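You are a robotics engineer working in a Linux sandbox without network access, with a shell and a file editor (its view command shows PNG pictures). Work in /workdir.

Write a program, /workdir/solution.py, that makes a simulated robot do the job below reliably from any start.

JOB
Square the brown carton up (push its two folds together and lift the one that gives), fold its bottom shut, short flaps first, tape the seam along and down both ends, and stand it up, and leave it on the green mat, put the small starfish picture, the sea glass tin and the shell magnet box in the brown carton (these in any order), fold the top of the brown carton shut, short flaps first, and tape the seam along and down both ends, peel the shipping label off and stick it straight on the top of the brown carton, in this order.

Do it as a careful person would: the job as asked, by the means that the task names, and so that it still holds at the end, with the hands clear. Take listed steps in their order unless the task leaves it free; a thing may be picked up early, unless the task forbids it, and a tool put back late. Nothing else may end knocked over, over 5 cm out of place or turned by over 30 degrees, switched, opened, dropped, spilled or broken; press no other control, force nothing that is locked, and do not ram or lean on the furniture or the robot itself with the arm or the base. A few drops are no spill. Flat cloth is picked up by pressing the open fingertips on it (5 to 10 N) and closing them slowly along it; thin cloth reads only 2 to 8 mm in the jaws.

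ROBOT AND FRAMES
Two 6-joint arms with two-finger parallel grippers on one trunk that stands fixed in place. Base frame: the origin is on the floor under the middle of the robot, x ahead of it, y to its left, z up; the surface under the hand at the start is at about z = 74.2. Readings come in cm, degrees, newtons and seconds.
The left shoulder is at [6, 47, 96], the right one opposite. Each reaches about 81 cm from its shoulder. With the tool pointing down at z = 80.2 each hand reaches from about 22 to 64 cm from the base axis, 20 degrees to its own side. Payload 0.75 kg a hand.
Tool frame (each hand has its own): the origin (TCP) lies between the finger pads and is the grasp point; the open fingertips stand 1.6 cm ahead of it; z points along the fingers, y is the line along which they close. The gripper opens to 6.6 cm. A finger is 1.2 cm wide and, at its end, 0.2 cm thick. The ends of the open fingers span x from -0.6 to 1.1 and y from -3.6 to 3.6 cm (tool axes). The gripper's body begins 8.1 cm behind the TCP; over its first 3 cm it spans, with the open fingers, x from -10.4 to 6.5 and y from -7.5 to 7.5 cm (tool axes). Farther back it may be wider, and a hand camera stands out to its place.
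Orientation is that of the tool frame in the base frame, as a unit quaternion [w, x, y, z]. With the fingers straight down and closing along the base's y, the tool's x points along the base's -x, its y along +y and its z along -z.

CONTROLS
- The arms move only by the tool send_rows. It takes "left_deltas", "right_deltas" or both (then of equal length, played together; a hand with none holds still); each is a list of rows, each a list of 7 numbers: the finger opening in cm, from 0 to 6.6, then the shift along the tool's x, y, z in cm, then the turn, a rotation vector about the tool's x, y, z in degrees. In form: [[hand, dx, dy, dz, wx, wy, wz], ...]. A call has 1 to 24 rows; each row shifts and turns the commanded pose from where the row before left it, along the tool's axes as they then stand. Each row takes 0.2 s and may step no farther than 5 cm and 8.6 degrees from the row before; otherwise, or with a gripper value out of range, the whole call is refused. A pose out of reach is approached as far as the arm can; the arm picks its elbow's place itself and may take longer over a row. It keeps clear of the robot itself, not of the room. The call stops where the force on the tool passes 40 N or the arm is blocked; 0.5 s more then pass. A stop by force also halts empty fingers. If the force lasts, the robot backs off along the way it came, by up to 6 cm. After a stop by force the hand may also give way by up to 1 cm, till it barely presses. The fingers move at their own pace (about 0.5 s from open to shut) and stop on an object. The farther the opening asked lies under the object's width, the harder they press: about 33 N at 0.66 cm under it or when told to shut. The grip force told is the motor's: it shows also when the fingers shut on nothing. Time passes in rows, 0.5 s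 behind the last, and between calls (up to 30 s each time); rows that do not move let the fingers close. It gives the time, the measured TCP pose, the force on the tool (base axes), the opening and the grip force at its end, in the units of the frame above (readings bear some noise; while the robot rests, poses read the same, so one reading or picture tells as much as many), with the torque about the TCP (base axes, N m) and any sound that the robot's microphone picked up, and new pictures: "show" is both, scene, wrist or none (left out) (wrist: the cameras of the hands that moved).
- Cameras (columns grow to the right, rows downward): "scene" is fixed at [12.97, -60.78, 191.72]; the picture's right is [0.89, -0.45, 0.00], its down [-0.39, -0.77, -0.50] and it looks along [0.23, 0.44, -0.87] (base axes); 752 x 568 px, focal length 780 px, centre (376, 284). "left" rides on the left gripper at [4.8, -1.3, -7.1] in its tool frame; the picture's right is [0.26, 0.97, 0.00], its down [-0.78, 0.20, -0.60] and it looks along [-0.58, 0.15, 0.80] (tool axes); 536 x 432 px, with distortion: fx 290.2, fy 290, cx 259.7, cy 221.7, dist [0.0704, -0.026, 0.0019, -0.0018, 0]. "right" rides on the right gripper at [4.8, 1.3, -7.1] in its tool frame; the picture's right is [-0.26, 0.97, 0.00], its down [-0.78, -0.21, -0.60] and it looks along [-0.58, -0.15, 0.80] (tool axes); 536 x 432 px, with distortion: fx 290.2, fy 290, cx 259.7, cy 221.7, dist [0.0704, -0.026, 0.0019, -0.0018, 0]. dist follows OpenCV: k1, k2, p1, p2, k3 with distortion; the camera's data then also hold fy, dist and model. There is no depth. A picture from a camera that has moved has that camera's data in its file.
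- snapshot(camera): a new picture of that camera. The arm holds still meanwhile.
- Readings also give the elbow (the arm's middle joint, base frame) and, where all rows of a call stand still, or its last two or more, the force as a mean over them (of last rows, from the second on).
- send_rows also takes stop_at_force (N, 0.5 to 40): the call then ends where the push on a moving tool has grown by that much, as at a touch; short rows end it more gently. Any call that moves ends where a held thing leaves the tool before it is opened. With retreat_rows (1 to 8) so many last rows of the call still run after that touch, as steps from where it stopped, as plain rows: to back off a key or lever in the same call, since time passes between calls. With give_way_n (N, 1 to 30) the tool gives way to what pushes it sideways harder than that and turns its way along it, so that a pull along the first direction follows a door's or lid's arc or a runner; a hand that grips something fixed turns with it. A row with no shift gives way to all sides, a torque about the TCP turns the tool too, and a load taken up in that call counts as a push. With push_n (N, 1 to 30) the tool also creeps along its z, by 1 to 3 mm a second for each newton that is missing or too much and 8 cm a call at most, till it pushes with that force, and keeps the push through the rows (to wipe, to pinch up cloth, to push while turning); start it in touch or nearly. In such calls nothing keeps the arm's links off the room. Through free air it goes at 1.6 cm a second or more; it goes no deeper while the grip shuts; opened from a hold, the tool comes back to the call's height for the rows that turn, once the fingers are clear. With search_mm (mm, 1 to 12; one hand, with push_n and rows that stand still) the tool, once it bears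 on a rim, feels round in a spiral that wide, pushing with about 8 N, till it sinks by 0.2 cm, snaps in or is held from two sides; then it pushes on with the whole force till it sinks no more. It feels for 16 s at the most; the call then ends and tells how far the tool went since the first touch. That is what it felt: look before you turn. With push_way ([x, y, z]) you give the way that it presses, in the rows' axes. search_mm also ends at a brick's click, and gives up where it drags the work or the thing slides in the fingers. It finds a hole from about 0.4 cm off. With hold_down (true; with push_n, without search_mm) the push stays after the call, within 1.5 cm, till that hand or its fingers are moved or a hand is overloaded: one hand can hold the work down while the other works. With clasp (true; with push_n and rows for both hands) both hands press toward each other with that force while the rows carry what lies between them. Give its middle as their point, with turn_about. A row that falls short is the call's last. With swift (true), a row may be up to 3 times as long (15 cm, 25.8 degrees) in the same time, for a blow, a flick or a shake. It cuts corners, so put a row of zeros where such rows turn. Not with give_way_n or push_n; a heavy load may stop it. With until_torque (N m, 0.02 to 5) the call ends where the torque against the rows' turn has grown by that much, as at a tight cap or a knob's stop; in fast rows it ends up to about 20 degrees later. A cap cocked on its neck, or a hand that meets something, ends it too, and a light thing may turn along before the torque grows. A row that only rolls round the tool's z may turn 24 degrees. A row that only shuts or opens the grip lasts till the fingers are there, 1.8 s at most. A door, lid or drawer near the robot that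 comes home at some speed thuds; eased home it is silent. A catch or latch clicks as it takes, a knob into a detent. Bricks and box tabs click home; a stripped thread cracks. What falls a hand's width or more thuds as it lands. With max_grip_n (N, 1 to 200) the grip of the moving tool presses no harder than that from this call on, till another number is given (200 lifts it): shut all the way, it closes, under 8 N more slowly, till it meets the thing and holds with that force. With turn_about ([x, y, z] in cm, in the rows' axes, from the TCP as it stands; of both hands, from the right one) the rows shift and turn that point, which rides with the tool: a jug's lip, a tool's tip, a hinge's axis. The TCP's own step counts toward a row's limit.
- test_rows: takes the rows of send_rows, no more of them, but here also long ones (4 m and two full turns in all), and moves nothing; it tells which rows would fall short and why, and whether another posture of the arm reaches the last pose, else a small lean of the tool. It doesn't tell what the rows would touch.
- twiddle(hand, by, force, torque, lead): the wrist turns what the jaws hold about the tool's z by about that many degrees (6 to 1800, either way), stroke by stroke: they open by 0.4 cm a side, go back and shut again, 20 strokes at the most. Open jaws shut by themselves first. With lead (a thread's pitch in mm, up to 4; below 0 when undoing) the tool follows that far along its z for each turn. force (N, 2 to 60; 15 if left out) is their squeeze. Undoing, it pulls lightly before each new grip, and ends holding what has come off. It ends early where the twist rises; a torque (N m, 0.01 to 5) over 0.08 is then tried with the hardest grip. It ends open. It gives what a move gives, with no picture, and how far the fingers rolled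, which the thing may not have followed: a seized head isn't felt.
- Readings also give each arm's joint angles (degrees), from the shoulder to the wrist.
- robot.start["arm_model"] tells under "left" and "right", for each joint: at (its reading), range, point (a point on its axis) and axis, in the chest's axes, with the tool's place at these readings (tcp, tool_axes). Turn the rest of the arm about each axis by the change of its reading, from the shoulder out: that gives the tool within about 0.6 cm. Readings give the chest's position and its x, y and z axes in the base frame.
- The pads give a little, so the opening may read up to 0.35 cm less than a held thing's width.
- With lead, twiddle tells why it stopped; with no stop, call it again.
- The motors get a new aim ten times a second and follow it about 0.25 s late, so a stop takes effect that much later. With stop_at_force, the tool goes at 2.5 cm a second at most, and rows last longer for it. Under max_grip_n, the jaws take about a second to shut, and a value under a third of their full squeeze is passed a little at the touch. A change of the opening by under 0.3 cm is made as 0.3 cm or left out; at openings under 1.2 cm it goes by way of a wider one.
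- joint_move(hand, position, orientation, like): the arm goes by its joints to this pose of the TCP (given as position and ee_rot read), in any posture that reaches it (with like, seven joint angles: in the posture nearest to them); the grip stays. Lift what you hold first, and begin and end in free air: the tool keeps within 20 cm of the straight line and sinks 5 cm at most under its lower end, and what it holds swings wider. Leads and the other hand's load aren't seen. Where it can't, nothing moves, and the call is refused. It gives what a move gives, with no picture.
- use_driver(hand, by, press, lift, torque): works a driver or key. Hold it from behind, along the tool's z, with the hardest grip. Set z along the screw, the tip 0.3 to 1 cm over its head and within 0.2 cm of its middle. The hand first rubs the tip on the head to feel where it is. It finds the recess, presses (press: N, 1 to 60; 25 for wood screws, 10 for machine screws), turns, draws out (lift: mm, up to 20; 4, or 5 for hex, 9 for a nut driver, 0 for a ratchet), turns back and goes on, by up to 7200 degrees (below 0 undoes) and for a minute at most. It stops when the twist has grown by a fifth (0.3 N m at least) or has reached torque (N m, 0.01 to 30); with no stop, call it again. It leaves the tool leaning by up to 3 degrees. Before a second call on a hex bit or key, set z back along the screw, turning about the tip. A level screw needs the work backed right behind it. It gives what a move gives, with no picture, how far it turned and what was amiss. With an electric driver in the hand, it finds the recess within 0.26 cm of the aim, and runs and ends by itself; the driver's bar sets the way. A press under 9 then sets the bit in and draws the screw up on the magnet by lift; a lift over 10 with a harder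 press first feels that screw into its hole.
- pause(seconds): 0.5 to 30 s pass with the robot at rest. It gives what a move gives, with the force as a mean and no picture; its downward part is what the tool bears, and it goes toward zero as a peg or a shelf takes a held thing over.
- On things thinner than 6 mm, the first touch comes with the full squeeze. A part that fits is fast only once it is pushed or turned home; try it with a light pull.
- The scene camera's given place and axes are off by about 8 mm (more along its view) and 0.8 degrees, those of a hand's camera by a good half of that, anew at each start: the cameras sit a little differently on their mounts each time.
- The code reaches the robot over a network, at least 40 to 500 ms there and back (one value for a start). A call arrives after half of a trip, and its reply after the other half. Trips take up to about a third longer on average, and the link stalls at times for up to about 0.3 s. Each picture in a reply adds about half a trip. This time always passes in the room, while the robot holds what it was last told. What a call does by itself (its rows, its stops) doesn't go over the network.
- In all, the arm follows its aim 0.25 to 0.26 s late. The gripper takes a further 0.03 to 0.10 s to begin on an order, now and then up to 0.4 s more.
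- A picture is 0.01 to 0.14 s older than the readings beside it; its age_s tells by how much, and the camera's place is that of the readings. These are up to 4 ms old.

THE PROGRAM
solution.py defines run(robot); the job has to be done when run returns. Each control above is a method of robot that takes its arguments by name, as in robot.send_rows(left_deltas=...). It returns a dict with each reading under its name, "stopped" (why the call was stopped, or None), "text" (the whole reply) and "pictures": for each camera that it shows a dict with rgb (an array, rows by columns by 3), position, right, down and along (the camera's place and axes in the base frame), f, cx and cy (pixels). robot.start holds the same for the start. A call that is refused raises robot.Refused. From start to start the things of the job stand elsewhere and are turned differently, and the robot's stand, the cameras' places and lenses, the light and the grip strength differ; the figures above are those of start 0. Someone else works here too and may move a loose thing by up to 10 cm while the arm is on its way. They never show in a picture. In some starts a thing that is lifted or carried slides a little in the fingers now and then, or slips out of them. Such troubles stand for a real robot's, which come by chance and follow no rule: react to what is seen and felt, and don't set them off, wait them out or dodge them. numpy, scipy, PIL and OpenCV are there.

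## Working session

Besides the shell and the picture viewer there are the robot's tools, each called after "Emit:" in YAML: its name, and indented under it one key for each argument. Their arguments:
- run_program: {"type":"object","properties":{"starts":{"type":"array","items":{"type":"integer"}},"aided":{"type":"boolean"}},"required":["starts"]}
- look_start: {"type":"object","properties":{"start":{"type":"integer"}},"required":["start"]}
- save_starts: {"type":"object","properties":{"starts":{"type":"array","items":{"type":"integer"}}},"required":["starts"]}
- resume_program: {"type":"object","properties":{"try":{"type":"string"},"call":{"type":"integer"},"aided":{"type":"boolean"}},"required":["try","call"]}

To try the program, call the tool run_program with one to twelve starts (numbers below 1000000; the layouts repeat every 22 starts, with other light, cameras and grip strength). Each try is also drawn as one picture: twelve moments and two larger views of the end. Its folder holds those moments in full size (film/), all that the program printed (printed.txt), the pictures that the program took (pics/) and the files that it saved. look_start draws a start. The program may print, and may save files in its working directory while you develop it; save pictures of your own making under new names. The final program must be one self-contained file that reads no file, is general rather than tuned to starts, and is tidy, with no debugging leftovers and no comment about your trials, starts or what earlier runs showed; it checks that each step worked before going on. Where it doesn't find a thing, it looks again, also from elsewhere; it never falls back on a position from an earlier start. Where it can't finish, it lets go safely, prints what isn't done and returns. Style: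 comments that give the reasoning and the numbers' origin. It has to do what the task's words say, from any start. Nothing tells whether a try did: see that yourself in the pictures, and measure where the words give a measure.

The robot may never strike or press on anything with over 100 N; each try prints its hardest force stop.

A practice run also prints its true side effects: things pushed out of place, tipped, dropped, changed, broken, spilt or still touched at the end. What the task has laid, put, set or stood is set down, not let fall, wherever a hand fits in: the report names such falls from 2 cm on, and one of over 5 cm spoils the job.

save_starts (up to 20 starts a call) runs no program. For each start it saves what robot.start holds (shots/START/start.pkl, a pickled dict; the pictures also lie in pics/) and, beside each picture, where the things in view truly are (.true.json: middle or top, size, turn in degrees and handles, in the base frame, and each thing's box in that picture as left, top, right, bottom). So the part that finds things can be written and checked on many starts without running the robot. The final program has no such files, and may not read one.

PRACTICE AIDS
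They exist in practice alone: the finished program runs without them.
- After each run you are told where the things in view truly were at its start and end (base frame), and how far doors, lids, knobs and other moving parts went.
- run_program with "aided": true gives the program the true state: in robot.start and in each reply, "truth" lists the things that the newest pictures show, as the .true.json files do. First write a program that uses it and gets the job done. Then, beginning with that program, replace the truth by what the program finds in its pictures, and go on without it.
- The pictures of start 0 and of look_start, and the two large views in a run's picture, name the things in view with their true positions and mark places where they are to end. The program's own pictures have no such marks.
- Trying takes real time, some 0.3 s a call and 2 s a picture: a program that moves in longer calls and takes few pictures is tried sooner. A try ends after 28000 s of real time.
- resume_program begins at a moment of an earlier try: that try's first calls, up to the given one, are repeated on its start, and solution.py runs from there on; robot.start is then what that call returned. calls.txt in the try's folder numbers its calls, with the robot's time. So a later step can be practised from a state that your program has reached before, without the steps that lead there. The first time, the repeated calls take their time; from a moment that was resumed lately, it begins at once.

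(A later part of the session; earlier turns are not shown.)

```bash
cd /workdir; cat src/f_sight.py src/g_square.py
```

```text
# ----------------------------------------------------------------------------
# Looking: where the mat, the carton and the loose things are.
# ----------------------------------------------------------------------------
# What the arms keep off without looking: all that lies low on the table, and the leaflet,
# a tent 27 cm high whose front leans back by 20 degrees from behind the mat.
LOW_THINGS = (pose((55, 0, TABLE)), vec(38, 70, 6))
LEAFLET = (pose((61.5, -10, TABLE), rot(Y, 20)) @ pose((12, 0, 14)), vec(12, 32, 14))
GRID = slab(range(-14, 15, 2), range(-20, 21, 2), MAT)


class Sight(Mover):
    def __init__(self, robot):
        super().__init__(robot)
        self.scene = self.scene_as_told = View(robot.start["pictures"]["scene"]).pose
        self.mat = self.carton = None
        self.places = {}  # {kind: pose} of what lies on the table
        self.sightings = []  # of the mat's grid
        self.clutter = False  # scene pixels that have the carton's colour but are not the carton

    def things(self, but=None):
        return [LEAFLET] + [(M @ B, half) for kind, M in self.places.items() if kind is not but for B, half in kind.boxes]

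    def obstacles(self):
        return [LOW_THINGS] + self.things() + ([self.carton.bounds()] if self.carton else [])

    def roomiest(self, arm, paths, but=None):
        """Of several paths that would do, the first with ample room, or else the one with the most."""
        return max(paths, key=lambda path: min(arm.room(path, self.things(but)), 3))

    def look(self, arm=None):
        """A picture from a hand's camera, or else from the scene camera."""
        name = arm.name if arm else "scene"
        self.take(self.robot.pause(seconds=0.5))
        view = View(self.robot.snapshot(camera=name)["pictures"][name])
        if arm:
            view.pose = arm.read @ arm.mount
            view.hide(arm.shape()[:2] + self.other(arm).shape())
        else:
            view.pose = self.scene
            view.hide(self.left.shape() + self.right.shape())
            view.clear *= np.logical_not(self.clutter & (view.card > 0.2))
        return view

    def find_mat(self):
        """The mat and the flat carton, as the scene camera tells them before it is calibrated."""
        for posture in (PARK, PARK + vec(-30, -25, 0, 0, 0, 0)):
            for arm in self.arms:
                self.travel(arm, posture)
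            view = self.look()
            mat, _ = view.search(GREEN_MAT, (45, 0), 25, GREEN_MAT.turns, 0.5)
            flat, _ = view.search(FLAT_CARTON, mat, 18, FLAT_CARTON.turns, 0.5)

            def parts(p):
                return GREEN_MAT.at(level_pose(*p[:3])) + Carton("lying", *p[3:], skew=2).parts()

            fit, agreement = view.match([view.green, view.card], parts, (*mat, *flat), (2, 2, 4) * 2)
            if agreement > 0.8:
                self.mat, self.carton = level_pose(*fit[:3]), Carton("lying", *fit[3:], skew=2)
                carton = cv2.dilate(view.paint(self.carton.parts()), np.ones((13, 13))) > 0
                self.clutter = cv2.dilate(np.uint8((view.card > 0.2) & ~carton), np.ones((3, 3))) > 0
                return
        raise Trouble("the mat with the flat carton was not found")

    def grid_views(self, arm):
        """Joint angles from which the hand's camera sees much of the grid, each unlike those before."""
        rng, boxes, (M, half), views = np.random.default_rng(len(self.sightings)), self.obstacles(), self.carton.bounds(), []
        spots = place(self.mat, GRID)
        spots = spots[(np.abs(place(inv(M), spots)) > half + 0.5).any(1)]
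        for _ in range(1500):
            way = rot_exp((*rng.normal(size=2) * 22, 0)) @ -Z
            R = axes(way, x=rng.normal(size=3)) @ rot(X, -12)  # the fingers hide the lower part of the picture
            camera = pose(rng.choice(spots) - way * rng.uniform(22, 32), R)
            Q, margin = arm.follow(arm.ik(camera @ inv(arm.mount))[0][rng.integers(2)], [camera @ inv(arm.mount)])
            if margin > 8 and way[2] < -0.75 and arm.clearance(Q, boxes, self.other(arm))[0] > 3:
                x, y, z = place(inv(camera), spots).T
                rays = spots + np.linspace(0, 1, 25)[:, None, None] * (camera[:3, 3] - spots)
                hidden = (np.abs(place(inv(M), rays)) < half).all(2).any(0)
                views.append((Q[0], ((abs(x) < 0.8 * z) & (abs(y + 0.3 * z) < 0.4 * z) & ~hidden).sum()))
        taken = [motors + arm.zero for a, motors, *_ in self.sightings if a is arm]
        for _ in range(min(10, len(views))):
            q, _ = max(views, key=lambda v: v[1] * min([norm(v[0] - t) for t in taken] + [130]))
            taken.append(q)
            yield q

    def calibrate(self, wanted):
        """Take so many more pictures of the grid with each hand, then set arms and scene camera by them."""
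        for arm in self.arms:
            self.park(self.other(arm))
            enough = len(self.sightings) + wanted
            for q in self.grid_views(arm):
                self.travel(arm, q, grip=6.6)
                grid = read_grid(self.look(arm), self.mat, self.carton)
                self.sightings += [(arm, arm.motors, *grid)] if grid else []
                if len(self.sightings) == enough:
                    break
        self.park(*self.arms)
        if not self.sightings:
            raise Trouble("the mat's grid could not be read")
        zeros = [arm.zero for arm in self.arms]
        self.mat, self.sightings = calibrate(self.arms, self.sightings, self.mat)
        for arm, zero in zip(self.arms, zeros):
            arm.q = arm.q + arm.zero - zero
        self.scene = self.scene_as_told
        view, carton = self.look(), self.carton

        def camera(p):
            return self.scene @ pose(p[:3], rot_exp(p[3:6]))

        def parts(p):  # moving the things the other way is the same as moving the camera
            things = GREEN_MAT.at(self.mat) + carton.changed(p[6:]).parts()
            return [(place(self.scene @ inv(camera(p)), corners), number) for corners, number in things]

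        fit, _ = view.match([view.green, view.card], parts, np.zeros(10), (0.8, 0.8, 1.2, 0.8, 0.8, 0.8, 3, 3, 5, 0.5))
        self.scene, self.carton = camera(fit), carton.changed(fit[6:10])

    def find_carton(self, guess=None, skew=0.01, flaps=0.01):
        """Fit the carton to a scene picture; skew and flaps say how far those may be off the guess."""
        view, guess, best = self.look(), guess or self.carton, None
        spread = (4, 4, 10, skew) + (flaps,) * 4 * (flaps > 1)
        # Someone may have moved it by 10 cm: where the fit is poor, begin from places round about.
        for x, y in [(0, 0)] + [(8 * cos(a), 8 * sin(a)) for a in range(0, 360, 60)]:
            start = guess.changed((x, y, 0, 0))
            fit, agreement = view.match([view.green, view.card], lambda p: GREEN_MAT.at(self.mat) + start.changed(p).parts(),
                                        np.zeros(len(spread)), spread, (16, 8, 4, 2, 1))
            if best is None or view.misfit < best[0]:
                best = view.misfit, agreement, start.changed(fit)
            if best[1] > 0.9:
                break
        if best[1] < 0.8:
            raise Trouble("the carton is not as it should be")
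        before, self.carton = self.carton, best[2]
        return max(norm(vec(self.carton.x - before.x, self.carton.y - before.y)), abs(self.carton.turn - before.turn) / 5)

    def look_from(self, arm, spot, far):
        """Look at a spot with a hand's camera, as steeply as the arm allows."""
        options, boxes = [], self.obstacles()
        for tilt in (0, 15, 30, 45):
            for side in range(0, 360, 45 if tilt else 360):
                way = pointing(rot(Z, side) @ X, tilt, Y)[:, 2]
                for turn in range(0, 360, 30):
                    M = pose(spot - far * way, axes(way, x=rot(Z, turn) @ X) @ rot(X, -15)) @ inv(arm.mount)
                    Q, margin = arm.posture([M])
                    if margin > 5 and arm.clearance(Q, boxes, self.other(arm))[0] > 2:
                        options.append(Q[0])
            if options:
                self.travel(arm, min(options, key=lambda q: np.abs((q - arm.q) * SWEEP).sum()), grip=6.6)
                return self.look(arm)
        return None

    def spot(self, view, kind, centre, reach):
        """Find a loose thing in a view.  The mat's edge and the other things could pass for it, so they are left out."""
        mat = (view.paint(GREEN_MAT.at(self.mat)) > 0) & (view.green > 0.3)
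        hidden = cv2.dilate(np.uint8(mat), np.ones((9, 9))) > 0
        M = view.find(kind, centre, reach, hidden)
        if kind is GUN and M is not None:  # its parts lie at different heights, which the flat pattern ignores
            fit, _ = view.match([view.blue, view.orange], lambda p: GUN.at(M @ level_pose(*p)), (0, 0, 0), (1, 1, 4), (4, 2, 1))
            M = M @ level_pose(*fit)
        return M

    def survey(self, arm, kinds):
        """Find things on an arm's side of the table, from several places if need be."""
        scores = {}
        for x, y, far in ((42, 35, 42), (58, 35, 42), (32, 35, 36), (48, 48, 36), (48, 22, 36), (65, 45, 36)):
            spot = vec(x, (y + 8 * (arm is self.right)) * arm.side, TABLE + 3)
            view = self.look_from(arm, spot, far)
            for kind in kinds if view else []:
                M = self.spot(view, kind, spot, 25)
                if M is not None and view.score > scores.get(kind, 0):
                    self.places[kind], scores[kind] = M, view.score
            if all(scores.get(kind, 0) > 0.65 for kind in kinds):
                return
        for kind in kinds:
            if kind not in scores:
                raise Trouble("the %s was not found" % kind.name)

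    def reach_for(self, arm, kind, choose, grip):
        """Bring a hand over a loose thing and look again from there, as it may be moved meanwhile.

        choose gives the path for the thing's pose; its first pose has the thing in the hand's picture.
        """
        for _ in range(5):
            before = self.places[kind]
            path = choose(before)
            self.approach({arm: path}, grip)
            M = self.spot(self.look(arm), kind, before[:2, 3], 12)
            if M is None:
                self.survey(arm, [kind])
                continue
            M = self.places[kind] = pose(M[:3, 3], before[:3, :3]) if kind is TIN else M
            if steps_between(M, before, 1.5, 8) == 1:
                return [M @ inv(before) @ P for P in path]
        raise Trouble("the %s could not be made out from close by" % kind.name)


# ----------------------------------------------------------------------------
# Squaring the carton up and standing it on its top flaps.
# ----------------------------------------------------------------------------
SPRUNG = 76  # the skew that the carton keeps by itself


class Squaring(Sight):
    def reach_for_carton(self, paths_for, grip, **loose):
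        """Bring the hands to the paths for the carton; it may be moved meanwhile, so look again from there."""
        for _ in range(4):
            self.approach(paths_for(self.carton), grip)
            if self.find_carton(**loose) < 1.5:
                paths = paths_for(self.carton)
                self.go({arm: path[0] for arm, path in paths.items()}, 1)
                return paths
        raise Trouble("the carton does not stay in its place")

    def squaring_paths(self, carton):
        """Fingertip poses, in a frame under the middle of the lower wall: the walls are 22 and 15 cm."""
        base = level_pose(carton.x, carton.y, carton.turn, MAT) @ pose(-X * HALF_SHORT * cos(carton.skew))

        def at(x, z, tilt):
            return base @ tip_at(vec(x, 0, z), pointing(X, tilt, -Y))

        def fold(angle, out=0.0):  # the right fold swings round the lower wall's right edge
            radius = np.interp(angle, (2, 10, 30), (15.3, 15.0, 14.4)) + out
            under = np.interp(angle, (30, 60), (0.4, 0))  # level with the fold, the fingertip may slip off over it
            return at(11 + radius * cos(angle), 0.4 - under + radius * sin(angle), np.interp(angle, (10, 45), (-25, -45)))

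        first = carton.skew if carton.skew > 8 else 2
        # The left fingertip stands on the mat; its hand leans back before the left wall rises against it.
        left = [at(-13, 7, 30), at(-12.5, 1.5, 30), at(-12.3, 0, 30), at(-11.3, 0, 30)]
        right = [shifted(fold(first, 2), 6 * Z), shifted(fold(first, 1.5), Z), fold(first, 1.2), fold(first)]
        for angle in np.interp(range(7), (0, 1, 2, 6), (first + 8, first + 17, first + 27, 92)):
            left.append(at(-11.2, 0, np.interp(angle, (50, 92), (30, 45))))
            right.append(fold(angle))
        # Let go at 90 degrees it would fall flat again.  Folded on to 130 it springs back to about 76.
        for angle in (6, 12, 20, 28, 37, 45, 30, 15, 5, 0):
            left.append(at(11 - 21.9 * cos(angle), 0.4 + 21.9 * sin(angle), 45 + angle / 4))
            right.append(at(10.7, 15, -45 - angle / 4))
        left += [at(-12.5, 2, 45), at(-15, 8, 45)]
        right += [at(14.7, 15.3, -45), at(20.7, 19, -45)]
        return {self.left: left, self.right: right}

    def slide_carton(self, goal):
        """Slide the flat or shut carton under two fingertips, which grip it better than the mat does."""
        def paths_for(carton):
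            flat = carton.stance == "lying"
            top = level_pose(carton.x, carton.y, carton.turn, MAT + 0.9) if flat else shifted(carton.rim, CARD * Z)
            spots = ((-10, 0), (11, 0)) if flat else ((-7, 4.5), (7, -4.5))  # beside the tape
            return {arm: [arm.reaching(place(top, (*spot, z))) for z in (6, 2, 0)] for arm, spot in zip(self.arms, spots)}

        for force in (6, 9, 12):
            if norm(vec(self.carton.x - goal.x, self.carton.y - goal.y)) < 1.2 and abs(self.carton.turn - goal.turn) < 4:
                break
            paths = self.reach_for_carton(paths_for, 0)
            start, push = self.carton, {arm: -force * Z for arm in self.arms}
            way = [paths_for(start.changed(share * vec(goal.x - start.x, goal.y - start.y, goal.turn - start.turn, 0)))
                   for share in (0.25, 0.5, 0.75, 1)]
            self.go({arm: path[1:] for arm, path in paths.items()}, 1)
            self.press(push)
            self.go({arm: [paths[arm][2] for paths in way] for arm in self.arms}, 1, 2)
            self.let_up(*self.arms)
            self.go({arm: path[0] for arm, path in way[-1].items()})
            self.find_carton(goal)

    def squaring_place(self):
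        """Where both hands have the most room: mostly aslant, with the right fold beside the gun's slim handle."""
        def room(carton):
            paths = [(arm, path[1:18:2]) for arm, path in self.squaring_paths(carton).items()]
            paths.append((self.left, self.standing_path(carton.squared(SPRUNG))))
            return min(arm.room(path, self.things()) for arm, path in paths)

        places = [self.carton.but(x=x, y=y, turn=turn) for x, turn in ((37, -120), (38.5, -115), (41, -110))
                  for y in (-10, -8.5, -11.5, -7, -13)]
        return max(places, key=lambda carton: min(room(carton), 2))

    def square_up(self):
        left, right = self.arms
        for force in (22, 27, 30):
            if self.carton.skew < 8:
                self.slide_carton(self.squaring_place())
            paths = self.reach_for_carton(self.squaring_paths, 0)
            along = self.carton.frame[:3, 0] * (force if self.carton.skew < 12 else 3)

            def run(first, last, step, **options):
                self.go({arm: path[first:last + 1] for arm, path in paths.items()}, step, **options)

            run(1, 1, 1)
            self.settle(left, right)
            run(2, 2, 0.4, push={left: -4 * Z})
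            self.settle(right)
            run(3, 3, 0.4)
            # Nearly flat, the carton only starts to open under about 20 N; lifted without that it tips as a plank.
            self.press({left: along - 4 * Z, right: -along})
            run(4, 4, 0.4)
            run(5, 6, 0.7, push={left: along / 10 - 2 * Z, right: -along / 10})
            run(7, 10, 0.7, push={left: 0 * Z, right: 0 * Z})
            run(11, 22, 0.7)
            self.carton = self.carton.squared(SPRUNG)
            self.park(right, left)
            self.find_carton(skew=30)
            if self.carton.skew > 60:
                return
        raise Trouble("the carton did not square up")

    def taping_place(self, stance):
        """Where the right arm reaches along the whole seam with the gun: across its line of reach."""
        return Carton(stance, max(40, self.mat[0, 3] - 4), -4, -52)

    def standing_path(self, carton):
        goal = self.taping_place("on flaps")
        at = vec(HALF_SHORT * cos(carton.skew) - 6.5, HALF_SHORT * sin(carton.skew) + CARD / 2, HALF_WALL + FLAP - 2)
        R = axes((sin(20), 0, -cos(20)), x=-X)  # this slant keeps the forearm's roll in range
        # The hand comes in sloping by 12 degrees, which keeps the wrist off the robot's platform.
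        reach = [carton.frame @ pose(at + back * Z, rot(X, -12) @ R) for back in (5, 0)]
        # The carton hangs from the flap's crease and droops, so it is carried high until it is upright.
        return reach + [shifted(blend(carton.frame, goal.frame, share), lift * Z) @ pose(at, R) for share, lift in
                        ((0, 7), (0.2, 11), (0.4, 11), (0.6, 10), (0.8, 8), (1, 5), (1, 1.5), (1, -0.2))]

    def stand_on_top_flaps(self):
        """Take the upper bottom flap between the left fingers and swing the carton upright under it."""
        left = self.left
        for _ in range(3):
            path = self.reach_for_carton(lambda carton: {left: self.standing_path(carton)}, 4, skew=5)[left]
            self.go({left: path[1]}, 1)
            self.settle(left)
            self.set_grip(0, left, max_grip_n=200)
            if left.width > 0.12:
                break
            self.set_grip(4, left)
            self.go({left: path[0]})
        else:
            raise Trouble("the carton's flap could not be gripped")
        self.go({left: path[2:-1]}, 2, 5)
        self.settle(left)
        self.go({left: path[-1]}, 0.5)
        self.set_grip(4, left)
        self.go({left: left.aim @ pose(-7 * Z)})
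        self.carton = self.taping_place("on flaps").but(skew=self.carton.skew)
        self.park(left)
        self.find_carton(skew=8)
```

```bash
cd /workdir; cat src/h_close.py src/i_turn.py; cat dev/y1.py
```

```text
# ----------------------------------------------------------------------------
# Folding an end of the carton shut and taping it.  Poses are in the frame of the
# rim: x along the seam, toward the right arm's end, and z up.
# ----------------------------------------------------------------------------
ROLLER = vec(14.15, -5.1, 76.9)  # in the gun's frame; its radius is 1.2
# Gripped at the root of the handle, by its centre of weight, the gun does not swivel in the fingers.
GUN_GRIP = pose((-3.5, -1.7, 76.6), pointing(X, 10, X))
GUN_BALLS = np.array([(3.9, 0.8, 76.9, 6.3), (*ROLLER, 2.8), (10, -3, 76.9, 3.5)] + [(x, -1.7, 76.9, 2) for x in (-8, -11, -14)])


class Closing(Squaring):
    def short_flap_pose(self, carton, arm, angle, gap=0.0, skew=90):
        """The outer fingertip on a short flap that stands at this angle, with the fingers so far apart."""
        along, inward = vec(cos(skew), sin(skew), 0) * arm.side, vec(sin(skew), -cos(skew), 0) * arm.side
        hinge = -arm.side * HALF_LONG * X - 2.3 * along - 0.4 * Z
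        radius, tilt = np.interp(angle, (40, 90), (6.1, 4.5)), np.interp(angle, (0, 40, 70, 110), (3, 8, 20, 12))
        tip = hinge + radius * (Z * cos(angle) + inward * sin(angle)) + 0.3 * (Z * sin(angle) - inward * cos(angle))
        # Off the middle and leaning 22 degrees along the flap, the hand's body stays clear of both long flaps.
        R = axes(pointing(inward, tilt, along)[:, 2] - along * sin(22), x=along)
        return carton.rim @ tip_at(tip + gap / 2 * (inward * cos(tilt) + Z * sin(tilt)), R)

    def from_both_sides(self, force):
        """A force of the left hand, in the carton's axes, and its mirror image for the right hand."""
        return {arm: self.carton.frame[:3, :3] @ (vec(arm.side, arm.side, 1) * force) for arm in self.arms}

    def pull_square(self):
        """Pinch both short flaps and pull the carton square, to its place for taping; folded in, they keep it square."""
        def paths_for(carton):
            states = [(0, CARD), (11, 0.7), (22, 1), (32, 1.4), (42, 1.7), (46, 3.2), (60, 3.2), (75, 3.2)]
            pinch = {arm: self.short_flap_pose(carton, arm, 0, CARD, carton.skew) for arm in self.arms}
            return {arm: [shifted(pinch[arm], 4.5 * Z), pinch[arm]] + [self.short_flap_pose(goal, arm, *state) for state in states]
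                    for arm in self.arms}

        goal = self.taping_place(self.carton.stance)
        paths = self.reach_for_carton(paths_for, 4.5)
        self.go({arm: path[1] for arm, path in paths.items()}, 1)
        self.settle(*self.arms)
        self.set_grip(0, *self.arms, max_grip_n=8)
        self.go({arm: path[2] for arm, path in paths.items()}, 1, 2)
        # The hands stay upright, so the fingers have to part as the flaps lean over between them.
        for grip, part, force in ((0, np.s_[3:5], (3, 0, -1)), (1.4, np.s_[5:7], (4, 0, -2)), (3.2, np.s_[7:], (1, 0, -5))):
            self.left.grip = self.right.grip = grip
            self.go({arm: path[part] for arm, path in paths.items()}, 0.6, push=self.from_both_sides(force))
        self.carton = goal.but(flaps=(75, 75, *self.carton.flaps[2:]))

    def fold_short_flaps(self):
        """A flap springs back by about 55 degrees, and the long flaps jam on it unless it rests near 90."""
        def paths_for(carton):
            first = min(carton.flaps[:2])
            paths = {arm: [self.short_flap_pose(carton, arm, angle) for angle in np.linspace(min(first - 20, 40), 80, 8)]
                     for arm in self.arms}
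            return {arm: [shifted(path[0], 4.5 * Z)] + path for arm, path in paths.items()}

        if max(self.carton.flaps[:2]) < 30:
            self.pull_square()
        else:
            self.go({arm: path[1:] for arm, path in self.reach_for_carton(paths_for, 0).items()}, 0.7)

        def fold(angles, step, force):
            self.go({arm: [self.short_flap_pose(self.carton, arm, a) for a in angles] for arm in self.arms}, step,
                    push=self.from_both_sides(force))

        self.left.grip = self.right.grip = 0
        fold((85, 95), 0.6, (0, 0, -5))
        fold((110, 125, 140), 0.5, (-5, 0, -4))
        self.settle(*self.arms, within=0.3)
        self.take(self.robot.pause(seconds=15))  # a crease gives way slowly
        fold((125, 110, 90, 65, 40), 1, (0, 0, 0))
        self.go({arm: shifted(arm.aim, 6 * Z) for arm in self.arms})
        self.carton = self.carton.but(flaps=(85, 85, *self.carton.flaps[2:]))

    def long_flap_pose(self, carton, arm, angle, back=0.5):
        inward = -arm.side * Y
        back += np.interp(angle, (-75, -15), (2, 0))  # the edge of a spread flap rides on the finger's shank
        tip = -inward * HALF_SHORT + 5.5 * (Z * cos(angle) + inward * sin(angle)) + back * (Z * sin(angle) - inward * cos(angle))
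        toward = rot(Z, 60) @ inward if arm is self.left else inward  # the left arm comes from the carton's end
        return carton.rim @ tip_at(tip, pointing(toward, np.interp(angle, (0, 90), (45, 40)), -arm.side * Z))

    def fold_long_flaps(self):
        """Both at once, so that the pushes cancel.  False if they jam on a short flap."""
        def paths_for(carton):
            first = min(carton.flaps[2:])
            return {arm: [self.long_flap_pose(carton, arm, first, 3)]
                    + [self.long_flap_pose(carton, arm, a) for a in (first, first / 2 + 5, 22, 35, 50, 65, 78, 90)]
                    for arm in self.arms}

        paths = self.reach_for_carton(paths_for, 0)
        self.go({arm: path[1:5] for arm, path in paths.items()}, 0.5, push=self.from_both_sides((0, -4, -1)))
        if (self.right.lag() - self.left.lag()) @ self.carton.frame[:3, 1] > 2.2:
            self.go({arm: path[3::-1] for arm, path in paths.items()}, 1, push=self.from_both_sides((0, 0, 0)))
            return False
        self.go({arm: path[5:] for arm, path in paths.items()}, 0.5, push=self.from_both_sides((0, 0, -5)))
        self.carton = self.carton.but(flaps=(90,) * 4)
        return True

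    def fold_shut(self):
        """Ends with the left hand holding both long flaps down, one fingertip on each."""
        left, right = self.arms
        for _ in range(3):
            self.fold_short_flaps()
            if self.fold_long_flaps():
                break
        else:
            raise Trouble("the flaps jam")
        self.press({right: -7 * Z})
        self.find_carton()
        rim = self.carton.rim
        self.go({left: shifted(left.aim, rim[:3, :3] @ vec(0, 3, 9))}, 1.5, push={left: 0 * Z})
        # Its flap has sprung up to 40 degrees; the outer fingertip takes it down again.
        path = [rim @ tip_at(vec(-7.5, y, z), pointing(X, 45, -Z)) for y, z in ((1.2, 8), (1.2, 3), (0.3, 1.5), (0, 0.4))]
        left.grip = 6.6
        self.go({left: path[0]})
        self.settle(left)
        self.go({left: path[1]}, 0.7)
        # 20 N, at a friction of 0.3, keep the carton from sliding under the roller and the tape's pull.
        self.go({left: path[2:]}, 0.4, push={left: -20 * Z})
        self.go({right: shifted(right.aim, rim[:3, :3] @ vec(0, -4, 5))}, 1.5, push={right: 0 * Z})

    def hold_gun(self, grip):
        """Tell the right arm what it holds: grip is the tool's pose in the gun's frame, or None."""
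        right, self.gun_grip = self.right, grip
        if grip is None:
            right.load, right.point, right.weight = np.zeros((0, 4)), TIP, 0.0
        else:
            right.load = np.column_stack([place(inv(grip), GUN_BALLS[:, :3]), GUN_BALLS[:, 3]])
            right.point, right.weight, right.balance = place(inv(grip), ROLLER), 4.0, place(inv(grip), (2, -0.5, 76.9))

    def take_gun(self):
        right = self.right

        def choose(M):
            # The camera sees nothing beyond its own side of the hand, so the hand looks from a tipped pose.
            path = [pose((-2, -1.7, 91), pointing(X, 32, X)), shifted(GUN_GRIP, 7 * Z), shifted(GUN_GRIP, 3 * Z), GUN_GRIP]
            # The wrist may be at the end of its turn here; a gun gripped a little askew lines itself up.
            pivot = pose(GUN_GRIP[:3, 3])
            options = [[M @ pivot @ level_pose(0, 0, turn) @ inv(pivot) @ P for P in path] for turn in (0, 4, -4, 8, -8, 12, -12)]
            return max(options, key=lambda path: min(right.posture(path)[1], 4))

        for _ in range(3):
            poses = self.reach_for(right, GUN, choose, 5)
            self.go({right: poses[1:3]}, 1.5)
            self.settle(right)
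            self.go({right: poses[3]}, 0.7)
            self.settle(right)
            self.set_grip(0, right, max_grip_n=200)
            if 1.6 < right.width < 2.7:
                del self.places[GUN]
                self.gun_home = poses[3] @ inv(GUN_GRIP)
                self.hold_gun(inv(self.gun_home) @ shifted(right.aim, -Z * right.lag()[2]))
                self.nudge(right, 14 * Z, 1.5)
                return
            self.set_grip(5, right)
            self.go({right: poses[1]})
        raise Trouble("the tape gun could not be gripped")

    def put_gun_back(self):
        right = self.right
        down = self.gun_home @ self.gun_grip
        self.approach({right: [shifted(down, 10 * Z), down]}, 0)
        self.go({right: shifted(down, 1.5 * Z)}, 1)
        self.settle(right)
        self.go({right: down}, 0.4)
        self.hold_gun(None)
        self.set_grip(5, right)
        self.nudge(right, 9 * Z, 1.5)
        self.places[GUN] = self.gun_home

    def gun_pose(self, x, z, lean):
        """The tool's pose for the roller at x, z over the seam, and the gun leaning toward +x by so much."""
        R = rot(Y, lean) @ np.column_stack([-Z, X, -Y])
        return self.carton.rim @ pose(vec(x, 0, z) - R @ ROLLER, R) @ self.gun_grip

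    def tape_seam(self):
        """Tape sticks only where the roller bears on it: up one end, along the top and down the other end.

        About 1 N m twists the gun in the fingers, so it leans the way that the roller is pushed.
        """
        left, right = self.arms
        end, top = HALF_LONG + CARD + 1.2, CARD / 2 + 1.2  # of the roller's axis
        way = ((17, 4, 45), (end, -6, 48), (end, 0, 60), (0, top, 15), (-end, top, -30), (-end, -6, -65), (-24, -4, -25))
        self.approach({right: [self.gun_pose(*p) for p in way]}, 0)
        self.find_carton()

        def roll(points, push, step=0.45):
            push = self.carton.rim[:3, :3] @ vec(push[0], 0, push[1])
            self.go({right: [self.gun_pose(*p) for p in points]}, step, 4, push={right: push})

        def find_wall(way):
            if not self.feel(right, way * self.carton.rim[:3, 0], 4):
                raise Trouble("the roller did not meet the carton")
            return place(inv(self.carton.rim) @ right.aim, right.point)[0]

        def height():
            return place(inv(self.carton.rim) @ right.read, right.point)[2]

        roll([(end + 2.3, -5, 45)], (0, 0), 1)
        self.settle(right)
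        x, self.heard = find_wall(-1), ""
        for force in (6.5, 8.5, 10):
            roll([(x, -5, 45)], (-force, 0))
            roll([(x, -4, 47)], (-force, 2))  # the tape pulls back with about 3 N as it comes off the roll
            roll([(x, -0.3, 55)], (-force, 3))
            if "rip" in self.heard:
                break
            roll([(x + 1, -1, 55), (x + 1, -5, 45)], (0, 0))
        else:
            raise Trouble("the tape does not stick")
        roll([(x, 0.5, 55)], (-5, 3))
        for _ in range(3):
            roll([(x - 0.2, top + 0.2 + max(0, right.lag()[2]), 50)], (-3, 3))
            if height() > top - 0.2:
                break
        roll([(x - 1.4, top + 0.3, 35)], (-3, -1))
        roll([(x - 2.5, top, 20)], (-3, -7))
        roll([(0, top, 15)], (-3, -7))
        self.press({right: -6 * Z})
        top = height()

        # Half the seam is enough to keep the flaps shut.  The left hand makes way, and holds beside the tape.
        rim = self.carton.rim
        side = [rim @ tip_at(vec(x, y, z), pointing(unit((1, -1, 0)), 45, -Z)) for x, y, z in ((-6, 9, 7), (0, 5.5, 4), (0, 5.5, 0.4))]
        self.let_up(left)
        self.go({left: [shifted(left.aim, 2 * Z), shifted(left.aim, rim[:3, :3] @ vec(-4, 0, 6))]}, 1)
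        left.grip = 0
        self.go({left: side[:2]})
        self.settle(left)
        self.go({left: side[2]}, 0.7)
        self.press({left: -16 * Z})
        self.find_carton()

        roll([(-5, top, 10), (1.7 - end, top, -15)], (-3, -7))
        for beyond in (0, 0.5, 1, 1.5):
            if height() > top - 0.6:
                roll([(0.3 - end - beyond, top - 0.5, -40)], (-1, -4))
        roll([(-end - 1.2, -0.6, -65)], (0, 0))
        x = find_wall(1)
        roll([(x, -0.8, -65)], (6, -1))
        roll([(x, -5.8, -65)], (6, -3))
        # Tipped toward the blade and drawn away, the gun cuts the tape.
        roll([(x - 1, -6, -30)], (0, 0))
        for away in (4, 7, 10, 13):
            if "snap" not in self.heard:
                roll([(x - away, -6 + away / 5, -25)], (0, 0))
        if "snap" not in self.heard:
            raise Trouble("the tape was not cut")
        self.let_up(left)
        self.go({right: [self.gun_pose(x - 10, z, -25) for z in (0, 7)], left: side[1::-1]}, 1.5)
        self.go({right: self.gun_pose(17, 7, 20)})


# ----------------------------------------------------------------------------
# Turning the carton over and opening it wide.
# ----------------------------------------------------------------------------
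class Turning(Closing):
    def loading_place(self):
        """Between the arms, wholly on the mat, and within the left hand's reach from end to end."""
        return self.carton.but(x=max(38, self.mat[0, 3] - 6), y=2, turn=-85)

    def clasp_pose(self, carton, arm, roll, lift, out=0.0, pitch=10):
        """Both open fingertips on an end wall, in line with the centre of weight, with the carton rolled so far.

        Tipped by more than 12 degrees they would skid on the card.  The hands are set off sideways against
        each other: whichever tips touch first, three of them will.
        """
        weight = 1.6  # from the walls' middle toward the top flaps
        height = carton.frame[2, 3] + (weight if carton.stance == "on bottom" else -weight)
        frame = level_pose(carton.x, carton.y, carton.turn, height + lift) @ pose(R=rot(X, roll))
        spot = arm.side * vec(-HALF_LONG - CARD - out, 1.65, 0)
        return frame @ tip_at(spot, pointing(arm.side * X, 90 - pitch * cos(roll), Z))

    def clasp_way(self, carton, arm, roll):
        """Down beside an end wall and on to it."""
        return [self.clasp_pose(carton, arm, roll, *at) for at in ((12, 2.5, 30), (1, 2), (0, 0))]

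    def clasp_place(self, wanted, roll):
        """A place on the mat, near the one wanted, where the hands can come down so low."""
        def room(carton):
            return min(arm.room(self.clasp_way(carton, arm, roll), self.things()) for arm in self.arms)

        places = [wanted.changed((x, y, turn, 0)) for x in (0, -2, 2) for y in (0, -2, -4, -6) for turn in (0, 10, -10)]
        places.sort(key=lambda c: 2 * abs(c.x - wanted.x) + abs(c.y - wanted.y) + abs(c.turn - wanted.turn) / 4)
        return max(places, key=lambda carton: min(room(carton), 0.5))

    def turning_paths(self, carton, goal):
        def path(arm, sense):
            # 7 cm up, the flaps swing clear of the mat and the hands of what lies beside it.
            way = vec(goal.x - carton.x, goal.y - carton.y, goal.turn - carton.turn, 0)
            rolling = [self.clasp_pose(carton.changed(way * roll / 180), arm, sense * roll, 7) for roll in range(0, 181, 15)]
            return self.clasp_way(carton, arm, 0) + rolling + [self.clasp_pose(goal, arm, 180, 1.5)] + self.clasp_way(goal, arm, 180)[::-1]

        options = [{arm: path(arm, sense) for arm in self.arms} for sense in (1, -1)]
        return max(options, key=lambda paths: min(arm.posture(path)[1] for arm, path in paths.items()))

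    def turn_over(self):
        def run(part, step, turn=5, **options):
            self.go({arm: path[part] for arm, path in paths.items()}, step, turn, **options)

        self.slide_carton(self.clasp_place(self.loading_place().but(y=-2), 0))
        goal = self.clasp_place(self.loading_place().but(stance="on bottom", flaps=(0, 0, 0, 0)), 180)
        paths = self.reach_for_carton(lambda carton: self.turning_paths(carton, goal), 6.6)
        run(1, 1.5)
        self.settle(*self.arms)
        run(2, 0.5)
        self.press(self.from_both_sides((14, 0, 0)))
        run(np.s_[3:-3], 1.2)
        run(-3, 0.4)
        run(-2, 0.5, push=self.from_both_sides((0, 0, 0)))
        run(-1, 2)
        self.carton = goal
        self.park(*self.arms)
        self.find_carton(flaps=5)

    def spread_long_flaps(self):
        """The hand's cameras need the room.  Both at once and from their middles, or the carton would slide or spin."""
        def paths_for(carton):
            def at(arm, angle, off=0.4, up=0.0):
                out = arm.side * Y
                tip = out * HALF_SHORT + 5.5 * (Z * cos(angle) + out * sin(angle)) + off * (Z * sin(angle) - out * cos(angle))
                toward = rot(Z, 35) @ X if arm is self.left else rot(Z, 15) @ -X
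                return carton.rim @ tip_at(tip + up * Z, pointing(toward, 30, -toward))

            return {arm: [at(arm, 0, 2.5, 6), at(arm, 0, 2.5)] + [at(arm, angle) for angle in range(0, 121, 15)] for arm in self.arms}

        paths = self.reach_for_carton(paths_for, 0)
        self.go({arm: path[1:3] for arm, path in paths.items()}, 1)
        self.go({arm: path[3:6] for arm, path in paths.items()}, 0.5, push=self.from_both_sides((0, 3, -3)))
        self.go({arm: path[6:] for arm, path in paths.items()}, 0.5, push=self.from_both_sides((0, -2, -5)))
        self.take(self.robot.pause(seconds=15))
        self.go({arm: path[-2:3:-1] + path[:1] for arm, path in paths.items()}, 1, push=self.from_both_sides((0, 0, 0)))
        self.carton = self.carton.but(flaps=(0, 0, -60, -60))
        self.park(*self.arms)
        self.find_carton(flaps=15)


def inspect(j,z=-3):
    for arm in j.arms:
        c=j.carton; eye=place(c.rim,vec(-arm.side*28,4*arm.side,9)); t=place(c.rim,vec(-arm.side*11,0,z)); best=[]
        for r in range(0,360,30):
            M=pose(eye,axes(t-eye,y=-Z)@rot(Z,r)@rot(X,-12))@inv(arm.mount); Q,m=arm.posture([M]); best.append((min(m,8)+min(3,arm.clearance(Q[:1],j.obstacles(),j.other(arm))[0])-abs(wrap(r))/100,Q[0]))
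        j.travel(arm,max(best,key=lambda b:b[0])[1],grip=6.6); j.look(arm); j.park(arm)
def run(robot):
    j=begin(robot,Turning,CK); L,R=j.arms
    def start():
        for a in j.arms: j.anchor(a)
        j.find_mat(); j.calibrate(5)
    def survey(): j.survey(L,ITEMS+(LABEL,)); j.park(L); j.survey(R,(GUN,)); j.park(R)
    def back(): j.put_gun_back(); j.park(R,L); j.find_carton()
    def turn():
        if INSPECT: inspect(j)
        j.turn_over()
    steps(j,[('start',start),('survey',survey),('square',j.square_up),('stand',j.stand_on_top_flaps),('calib',lambda:j.calibrate(4)),
      ('fold',j.fold_shut),('gun',j.take_gun),('tape',j.tape_seam),('back',back),('turn',turn),('spread',j.spread_long_flaps),
      ('fold2',j.fold_shut),('gun2',j.take_gun),('tape2',j.tape_seam),('back2',back)],UNTIL)
CK='053'; UNTIL='fold2'; INSPECT=False
```

```bash
cd /workdir; cat dev/harness.py dev/dry.py dev/dr.sh dev/set.sh dev/mk.sh dev/lg2.sh dev/ck.py
```

```text
# ======================= DEV HARNESS =======================
import pickle, time, traceback, glob
np.set_printoptions(precision=1, suppress=True, linewidth=200)
def log(*a):
    with open('log.txt','a') as f: print(*a,file=f)
class Spy:
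    def __init__(s,robot,n=0):
        s._r=robot; s.start=robot.start; s.Refused=robot.Refused; s.n=n; s.tr={}; s.job=None; s.rd=np.eye(4); s.quiet=False; s.last=None; s.seen(robot.start)
    def seen(s,o):
        s.fresh={t['name'].replace('brown carton ',''):t for t in o.get('truth',[])}; s.tr.update(s.fresh)
    def line(s):
        m='    T '+' '.join(''.join(w[0] for w in n.split()[:2])+':%.0f'%t['now'] for n,t in sorted(s.fresh.items()) if 'now' in t and abs(t['now'])>1.5 and n not in('right wall','back wall'))
        c=s.fresh.get('brown carton')
        if c: m+=' C%s y%.0f t%.0f'%(c['centre'],c['yaw'],c['tilt'])
        g=s.fresh.get('blue tape gun'); j=s.job
        if g and j and j.right.weight and g.get('handles'):
            G=inv(j.gun_grip@inv(s.rd)); h=g['handles'][0]; h=h['at'] if isinstance(h,dict) else h
            a,b=place(inv(G),vec(*g['centre']))-(0,0,76.9),place(inv(G),vec(*h))-(0,0,76.9); d=a-b
            m+=' G[%.1f %.1f %.1f] tw%.0f,%.0f'%(*a,heading(d)-heading((9.38,1.66)),heading((d[0],d[2])))
        if m!=s.last: log(m)
        s.last=m
    def __getattr__(s,name):
        def call(**kw):
            if name=='send_rows' and SHOW and not s.quiet and 'show' not in kw: kw['show']=SHOW
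            o=getattr(s._r,name)(**kw); s.n+=1; s.seen(o)
            for l in o['text'].split('\n'):
                if l and not l.startswith(('left_','right_','chest','time','left joints','right joints','taken','stopped','stops so far')): log(s.n,'!!',l[:200])
            if o.get('stopped'): log(s.n,'STOP',o['stopped'][:130])
            if name=='send_rows' and not s.quiet:
                out=''
                for a in s.job.arms:
                    if a.name+'_deltas' in kw:
                        r=a.fk(np.delete(o[a.name+'_joint angles'],2)+a.zero); p=place(r,a.point); s.rd=r if a.name=='right' else s.rd
                        out+=' %s%s e%s F%s g%.2g'%(a.name[0],np.round(p,1),np.round(p-place(a.aim,a.point),1),np.round(o[a.name+'_wrist_force']).astype(int),o[a.name+'_gripper_width'])
                log(s.n,out)
                if s.fresh: s.line()
            return o
        return call
SHOW=None
KINDS={k.name:k for k in list(globals().values()) if isinstance(k,Kind)}
def flat(v):
    if isinstance(v,Kind): return '__kind:'+v.name
    if isinstance(v,dict): return {flat(k):flat(x) for k,x in v.items()}
    if isinstance(v,(list,tuple,set)): return type(v)(flat(x) for x in v)
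    if hasattr(v,'__dict__') and type(v).__name__ in globals(): return {'__cls':type(v).__name__,'__id':id(v),**flat(v.__dict__)}
    return v
def unflat(v,seen):
    if isinstance(v,str) and v.startswith('__kind:'): return KINDS[v[7:]]
    if isinstance(v,dict) and '__cls' in v:
        if v['__id'] not in seen:
            o=seen[v['__id']]=object.__new__(globals()[v['__cls']]); o.__dict__.update({k:unflat(x,seen) for k,x in v.items() if not k.startswith('__')})
        return seen[v['__id']]
    if isinstance(v,dict): return {unflat(k,seen):unflat(x,seen) for k,x in v.items()}
    if isinstance(v,(list,tuple,set)): return type(v)(unflat(x,seen) for x in v)
    return v
def key(o): return 'ck_%s.pkl'%'_'.join('%.1f'%x for x in (*o['left_position'],*o['right_position']))
def state(j): return flat({k:v for k,v in j.__dict__.items() if k not in('robot','reply')})
def ckpt(j,name):
    pickle.dump((j.robot.n,j.reply['time_s'],name,j.robot.tr,state(j)),open('ck_%d.pkl'%j.robot.n,'wb')); log('==',name,'call',j.robot.n,'t %.0f'%j.reply['time_s'])
def begin(robot,cls,ck=None):
    spy=Spy(robot)
    if 'scene' not in spy.start.get('pictures',{}): spy.start={**spy.start,'pictures':pickle.load(open('/workdir/shots/0/start.pkl','rb'))['pictures']}
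    j=cls(spy); spy.job=j; j.at=None
    if ck:
        best=None
        for f in glob.glob('/workdir/runs/%s/ck_%d.pkl'%ck if isinstance(ck,tuple) else '/workdir/runs/%s_*/ck_*.pkl'%ck):
            c=pickle.load(open(f,'rb')); d=c[4]; e=np.abs(d['left']['motors']-j.left.motors).sum()+np.abs(d['right']['motors']-j.right.motors).sum()+abs(c[1]-robot.start['time_s'])
            if best is None or e<best[0]: best=e,f,c
        spy.n,_,name,t,d=best[2]; spy.tr={**t,**spy.tr}; j.__dict__.update(unflat(d,{})); j.at=name; j.scene_as_told=d.get('scene_as_told',j.scene); log('resumed',best[1],name,'%.1f'%best[0])
        for a in j.arms: a.__dict__.update({**Arm(a.name).__dict__,**a.__dict__})
    return j
def snap(j,c='scene'): j.robot.snapshot(camera=c); j.robot.line()
def hush(f):
    def g(s,*a,**k):
        q=s.robot.quiet; s.robot.quiet=True
        try: return f(s,*a,**k)
        finally: s.robot.quiet=q
    return g
for _n in ('travel','settle'): setattr(Mover,_n,hush(getattr(Mover,_n)))
def after(cls,name,g):
    f=getattr(cls,name)
    def h(s,*a,**k):
        t=time.process_time()
        try: r=f(s,*a,**k)
        except Trouble as e: log('  ',name,'raised',e); raise
        g(s,r,time.process_time()-t,*a,**k); return r
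    setattr(cls,name,h)
def true_carton(j):
    t=j.robot.tr; c=t.get('brown carton'); i=t.get('inside')
    if not i: return ''
    s=t['left wall']['now'] if 'left wall' in t else 0
    if j.carton.stance=='lying':
        p=vec(*c['centre'])+rot(Z,c['yaw'])@X*7.5*cos(s) if 'brown carton' in j.robot.fresh else vec(*i['top'])+rot(Z,i['yaw'])@vec(7.5*cos(s),4.24,0)
    else: p=vec(*c['centre'])+rot(Z,c['yaw']+(s if j.carton.stance=='on flaps' else -s))@X*7.6
    k=j.carton; return 'err [%.1f %.1f] turn %.1f skew %.0f'%(k.x-p[0],k.y-p[1],wrap(k.turn-(c or i)['yaw'],180),k.skew-s)+('' if 'brown carton' in j.robot.fresh else ' (stale)')
def show_carton(j,*a,**k):
    c=j.carton; log('   carton [%.1f %.1f] turn %.1f skew %.0f'%(c.x,c.y,c.turn,c.skew),np.round(c.flaps),true_carton(j),'agree %.2f'%MATCH[-1][0],'misfit %.0f'%MATCH[-1][1],'cpu %.1f'%a[1]); j.robot.line()
MATCH=[]
after(View,'match',lambda s,r,t,*a,**k: MATCH.append((r[1],s.misfit)))
after(Sight,'find_carton',show_carton); after(Sight,'find_mat',show_carton)
def _cal(j,r,t,*a):
    m=j.robot.tr.get('green mat'); log('   calib',[sum(s[0] is a for s in j.sightings) for a in j.arms],'mat',j.mat[:2,3]-(m['top'][:2] if m else 0),'%.1f'%heading(j.mat[:,0]),j.left.zero,j.right.zero); show_carton(j,r,t)
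after(Sight,'calibrate',_cal)
TRUE={'starfish picture':'small starfish picture','tape gun':'blue tape gun'}
def _spot(j,M,t,view,kind,*a):
    T=j.robot.tr.get(TRUE.get(kind.name,kind.name))
    if M is None: log('   spot',kind.name,'none %.2f'%view.score)
    else: log('   spot',kind.name,'%.2f'%view.score,M[:2,3],'%.0f'%heading(M[:,0]),*(['err',M[:2,3]-T['centre'][:2],'%.0f'%wrap(heading(M[:,0])-T['yaw']-90*(kind is LABEL))] if T else []))
after(Sight,'spot',_spot)
def _look(j,v,t,arm=None):
    with open('looks.pkl','ab') as f: pickle.dump((j.robot.n,arm.name if arm else 'scene',v.pose,np.packbits(v.clear>0),flat({k:x for k,x in j.__dict__.items() if k in('mat','carton','places','held')}),[(a.read,a.width,a.q_read) for a in j.arms],j.robot.fresh),f)
after(Sight,'look',_look)
def steps(j,todo,until=None):
    names=[n for n,_ in todo]
    try:
        for n,f in todo[names.index(j.at) if j.at else 0:]:
            ckpt(j,n)
            if n==until: break
            f()
        else: ckpt(j,'end')
    except Exception: log(''.join(traceback.format_exc().splitlines(True)[-7:]))
# dry run of solution.py: perception replaced by expectations. usage: dry.py start [start...]
import runpy,pickle,sys,os,json,glob,time,numpy as np
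os.chdir('/workdir/tmp')
S=runpy.run_path('/workdir/solution.py'); g=S['run'].__globals__; globals().update({k:v for k,v in g.items() if not k.startswith('__')})
def go(n):
    open('log.txt','w'); T={}
    for f in glob.glob(f'/workdir/shots/{n}/pics/*.true.json'): T.update({t['name']:t for t in json.load(open(f))['things']})
    class Fake:
        Refused=KeyError
        def __init__(s): s.start=pickle.load(open(f'/workdir/shots/{n}/start.pkl','rb')); s.start['truth']=[]; s.rows=0
        def __getattr__(s,name):
            def f(**k):
                o=dict(s.start); o['text']=''; o['truth']=[]; o['stopped']=None; j=J[0]
                s.rows+=len(k.get('left_deltas',k.get('right_deltas',[]))); o['time_s']=s.rows*0.2+j.robot.n*0.8
                for a in j.arms:
                    M=a.aim; x,y,z,w=Rotation.from_matrix(M[:3,:3]).as_quat()
                    o[a.name+'_position']=M[:3,3]; o[a.name+'_ee_rot']=[w,x,y,z]; o[a.name+'_joint angles']=np.insert(a.q-a.zero,2,0); o[a.name+'_gripper_width']=max(a.grip,W.get(a.name,0.3))
                return o
            return f
    J=[]; W={}
    def begin_(*a,**k): J.append(begin(*a,**k)); return J[0]
    g['begin']=begin_
    def find_mat(s):
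        t=T['brown carton inside']; c=vec(*t['top'])+rot(Z,t['yaw'])@vec(7.5,4.24,0); s.carton=Carton('lying',c[0],c[1],t['yaw'],2); s.mat=level_pose(*T['green mat']['top'][:2],0); s.park(*s.arms)
    def calib(s,w):
        for a in s.arms:
            s.park(s.other(a))
            if 'v' in os.environ.get('DRY',''):
                for q,_ in zip(s.grid_views(a),range(3)): s.travel(a,q)
        s.park(*s.arms)
    def find_carton(s,guess=None,**k): s.carton=guess or s.carton; return 0
    def spot(s,view,kind,*a):
        t=T.get(TRUE.get(kind.name,kind.name)) or ((lambda p:{'centre':p[:2],'yaw':p[2]})(json.load(open('/workdir/dev/guns.json'))[str(n)]) if kind is GUN else {'centre':[30,45],'yaw':0})
        view.score=1; W['left']={TIN:5.3,MAGNETS:4.9,PICTURE:5.1}.get(kind,0.3) if s.left.grip>6 and len(s.places)>3 else 0.3; W['right']=2.1 if kind is GUN else 0.3
        return level_pose(*t['centre'][:2],t['yaw']+90*(kind is LABEL))
    class V: score=1
    Sight.find_mat=find_mat; Sight.calibrate=calib; Sight.find_carton=find_carton; Sight.spot=spot; Sight.look=lambda s,a=None:V()
    for f in glob.glob('/workdir/dev/dry_*.py'): exec(open(f).read(),{**globals(),**locals()})
    least={}
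    def play(s,tracks,*a,**k):
        import traceback
        st=[f.name for f in traceback.extract_stack() if f.filename.endswith('solution.py') and f.name not in('g','h','run','steps','<lambda>')]
        if 'travel' not in st:
            for arm,Q in tracks.items():
                Q=np.array(Q); m=min((Q-LOW).min(),(HIGH-Q).min(),min(5*arm.ik(arm.fk(q))[1] for q in Q)); c=arm.clearance(Q,s.things(),fingers=False).min(); kk=(st[0][:14],arm.name[0]); least[kk]=np.minimum(least.get(kk,(99,99)),(m,c))
        return PLAY(s,tracks,*a,**k)
    Mover.play=play; t0=time.time()
    S['run'](Fake()); L=open('log.txt').read()
    print(n,'%.0fs cpu'%(time.time()-t0),[l for l in L.split('\n') if l.startswith('==')][-1],' '.join('%s.%s:%.0f/%.1f'%(*k,*v) for k,v in least.items() if v[0]<float(os.environ.get('M',6)) or v[1]<float(os.environ.get('C',1))))
    if 'File "' in L: print(L[L.index('  File "'):][-700:])
PLAY=Mover.play
for n in sys.argv[1:]: go(int(n))
#!/bin/bash
# dry run from the very start, leaving solution.py as it was
cd /workdir; cp solution.py /tmp/keep.py; sed "s/^CK=.*/CK=None; UNTIL=${U:-None}; INSPECT=False/" dev/y1.py > /tmp/y.py; dev/mk.sh /tmp/y.py; M=${M:-8} C=${C:-1} timeout 560 python3 dev/dry.py "$@"; cp /tmp/keep.py solution.py
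#!/bin/bash
# set.sh CK UNTIL INSPECT
cd /workdir; sed -i "s/^CK=.*/CK=$1; UNTIL=${2:-None}; INSPECT=${3:-False}/" dev/y1.py; dev/mk.sh dev/y1.py
#!/bin/bash
cd /workdir; cat src/[a-y]_*.py dev/harness.py "$@" > solution.py; python3 -m py_compile solution.py
#!/bin/bash
# like lg.sh with truth joined to the move line; no e[] for idle
W=${W:-200} /workdir/dev/lg.sh "$@" | awk '/^ T/{ $1=""; printf " |%s",$0; next}{printf "\n%s",$0} END{print ""}' | sed 's/ t90//; s/ \[[0-9 -]*\] err/ err/; s/ cpu.*[0-9] |/ |/; s/ cpu [0-9.]*$//' | sed "s, bb:90,,; s, fb:90,,; s, lb:90,,; s, rb:90,,; s, lw:89,,; s, lw:90,," | grep -v '^ *~\|^ *\^'
exec(open('/workdir/dev/v.py').read())
exec(open('/workdir/dev/harness.py').read())
def load(run,call=None):
    f=sorted(glob.glob(f'/workdir/runs/{run}*/ck_{call or "*"}.pkl'),key=lambda s:int(s.split('_')[-1][:-4]))[-1]
    c=pickle.load(open(f,'rb')); cls=[v for v in globals().values() if isinstance(v,type) and issubclass(v,Mover)]; j=object.__new__(max(cls,key=lambda c:len(c.__mro__))); j.__dict__.update(unflat(c[4],{})); j.tr=c[3]; return j
def layout(n):
    j=load('053',321); j.robot=None; T={}
    for f in glob.glob(f'/workdir/shots/{n}/pics/*.true.json'): T.update({t['name']:t for t in json.load(open(f))['things']})
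    for a in j.arms: a.adjust(np.zeros(16))
    j.mat=level_pose(*T['green mat']['top'][:2],0); j.places={GUN:level_pose(*json.load(open('/workdir/dev/guns.json'))[str(n)])}
    for k in ITEMS+(LABEL,):
        t=T.get(TRUE.get(k.name,k.name))
        if t: j.places[k]=level_pose(*t['centre'][:2],t['yaw']+90*(k is LABEL))
    return j
```

```bash
cd /workdir; cat dev/dry_a.py; time dev/dr.sh 0 1 15
```

```text
def _take(s,reply,f=Mover.__dict__.get('_t0') or Mover.take):
    f(s,reply); s.heard+='rip snap' if s.right.weight and s.carton and place(inv(s.carton.rim),place(s.right.aim,s.right.point))[0]<-21 else 'rip'
if '_t0' not in Mover.__dict__: Mover._t0=Mover.take
Mover.take=_take
Mover.feel=lambda s,arm,way,reach,*a,**k:(s.go({arm:shifted(arm.aim,way*reach/2)}),True)[1]
0 29s cpu == end call 263 t 695 square_up.l:7/2.5 fold_shut.r:29/-0.8 take_gun.r:18/-4.1 tape_seam.r:11/-1.7 back.r:19/-4.6 turn.l:26/1.0
1 29s cpu == end call 263 t 688 square_up.l:7/2.5 fold_shut.r:29/-0.8 take_gun.r:7/-2.0 tape_seam.r:11/-1.7 back.r:8/-3.4 turn.l:26/0.6
15 22s cpu == end call 267 t 695 square_up.l:9/0.9 fold_shut.l:6/4.6 take_gun.r:13/-2.0 tape_seam.r:10/-2.1 back.r:14/-3.4 turn.l:17/0.6 turn.r:14/0.8
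real	1m21.783s
user	0m57.443s
sys	0m0.430s
```

```bash
cd /workdir; dev/set.sh "'053'" "'fold2'"; tail -1 solution.py
```

```text
CK='053'; UNTIL='fold2'; INSPECT=False
```

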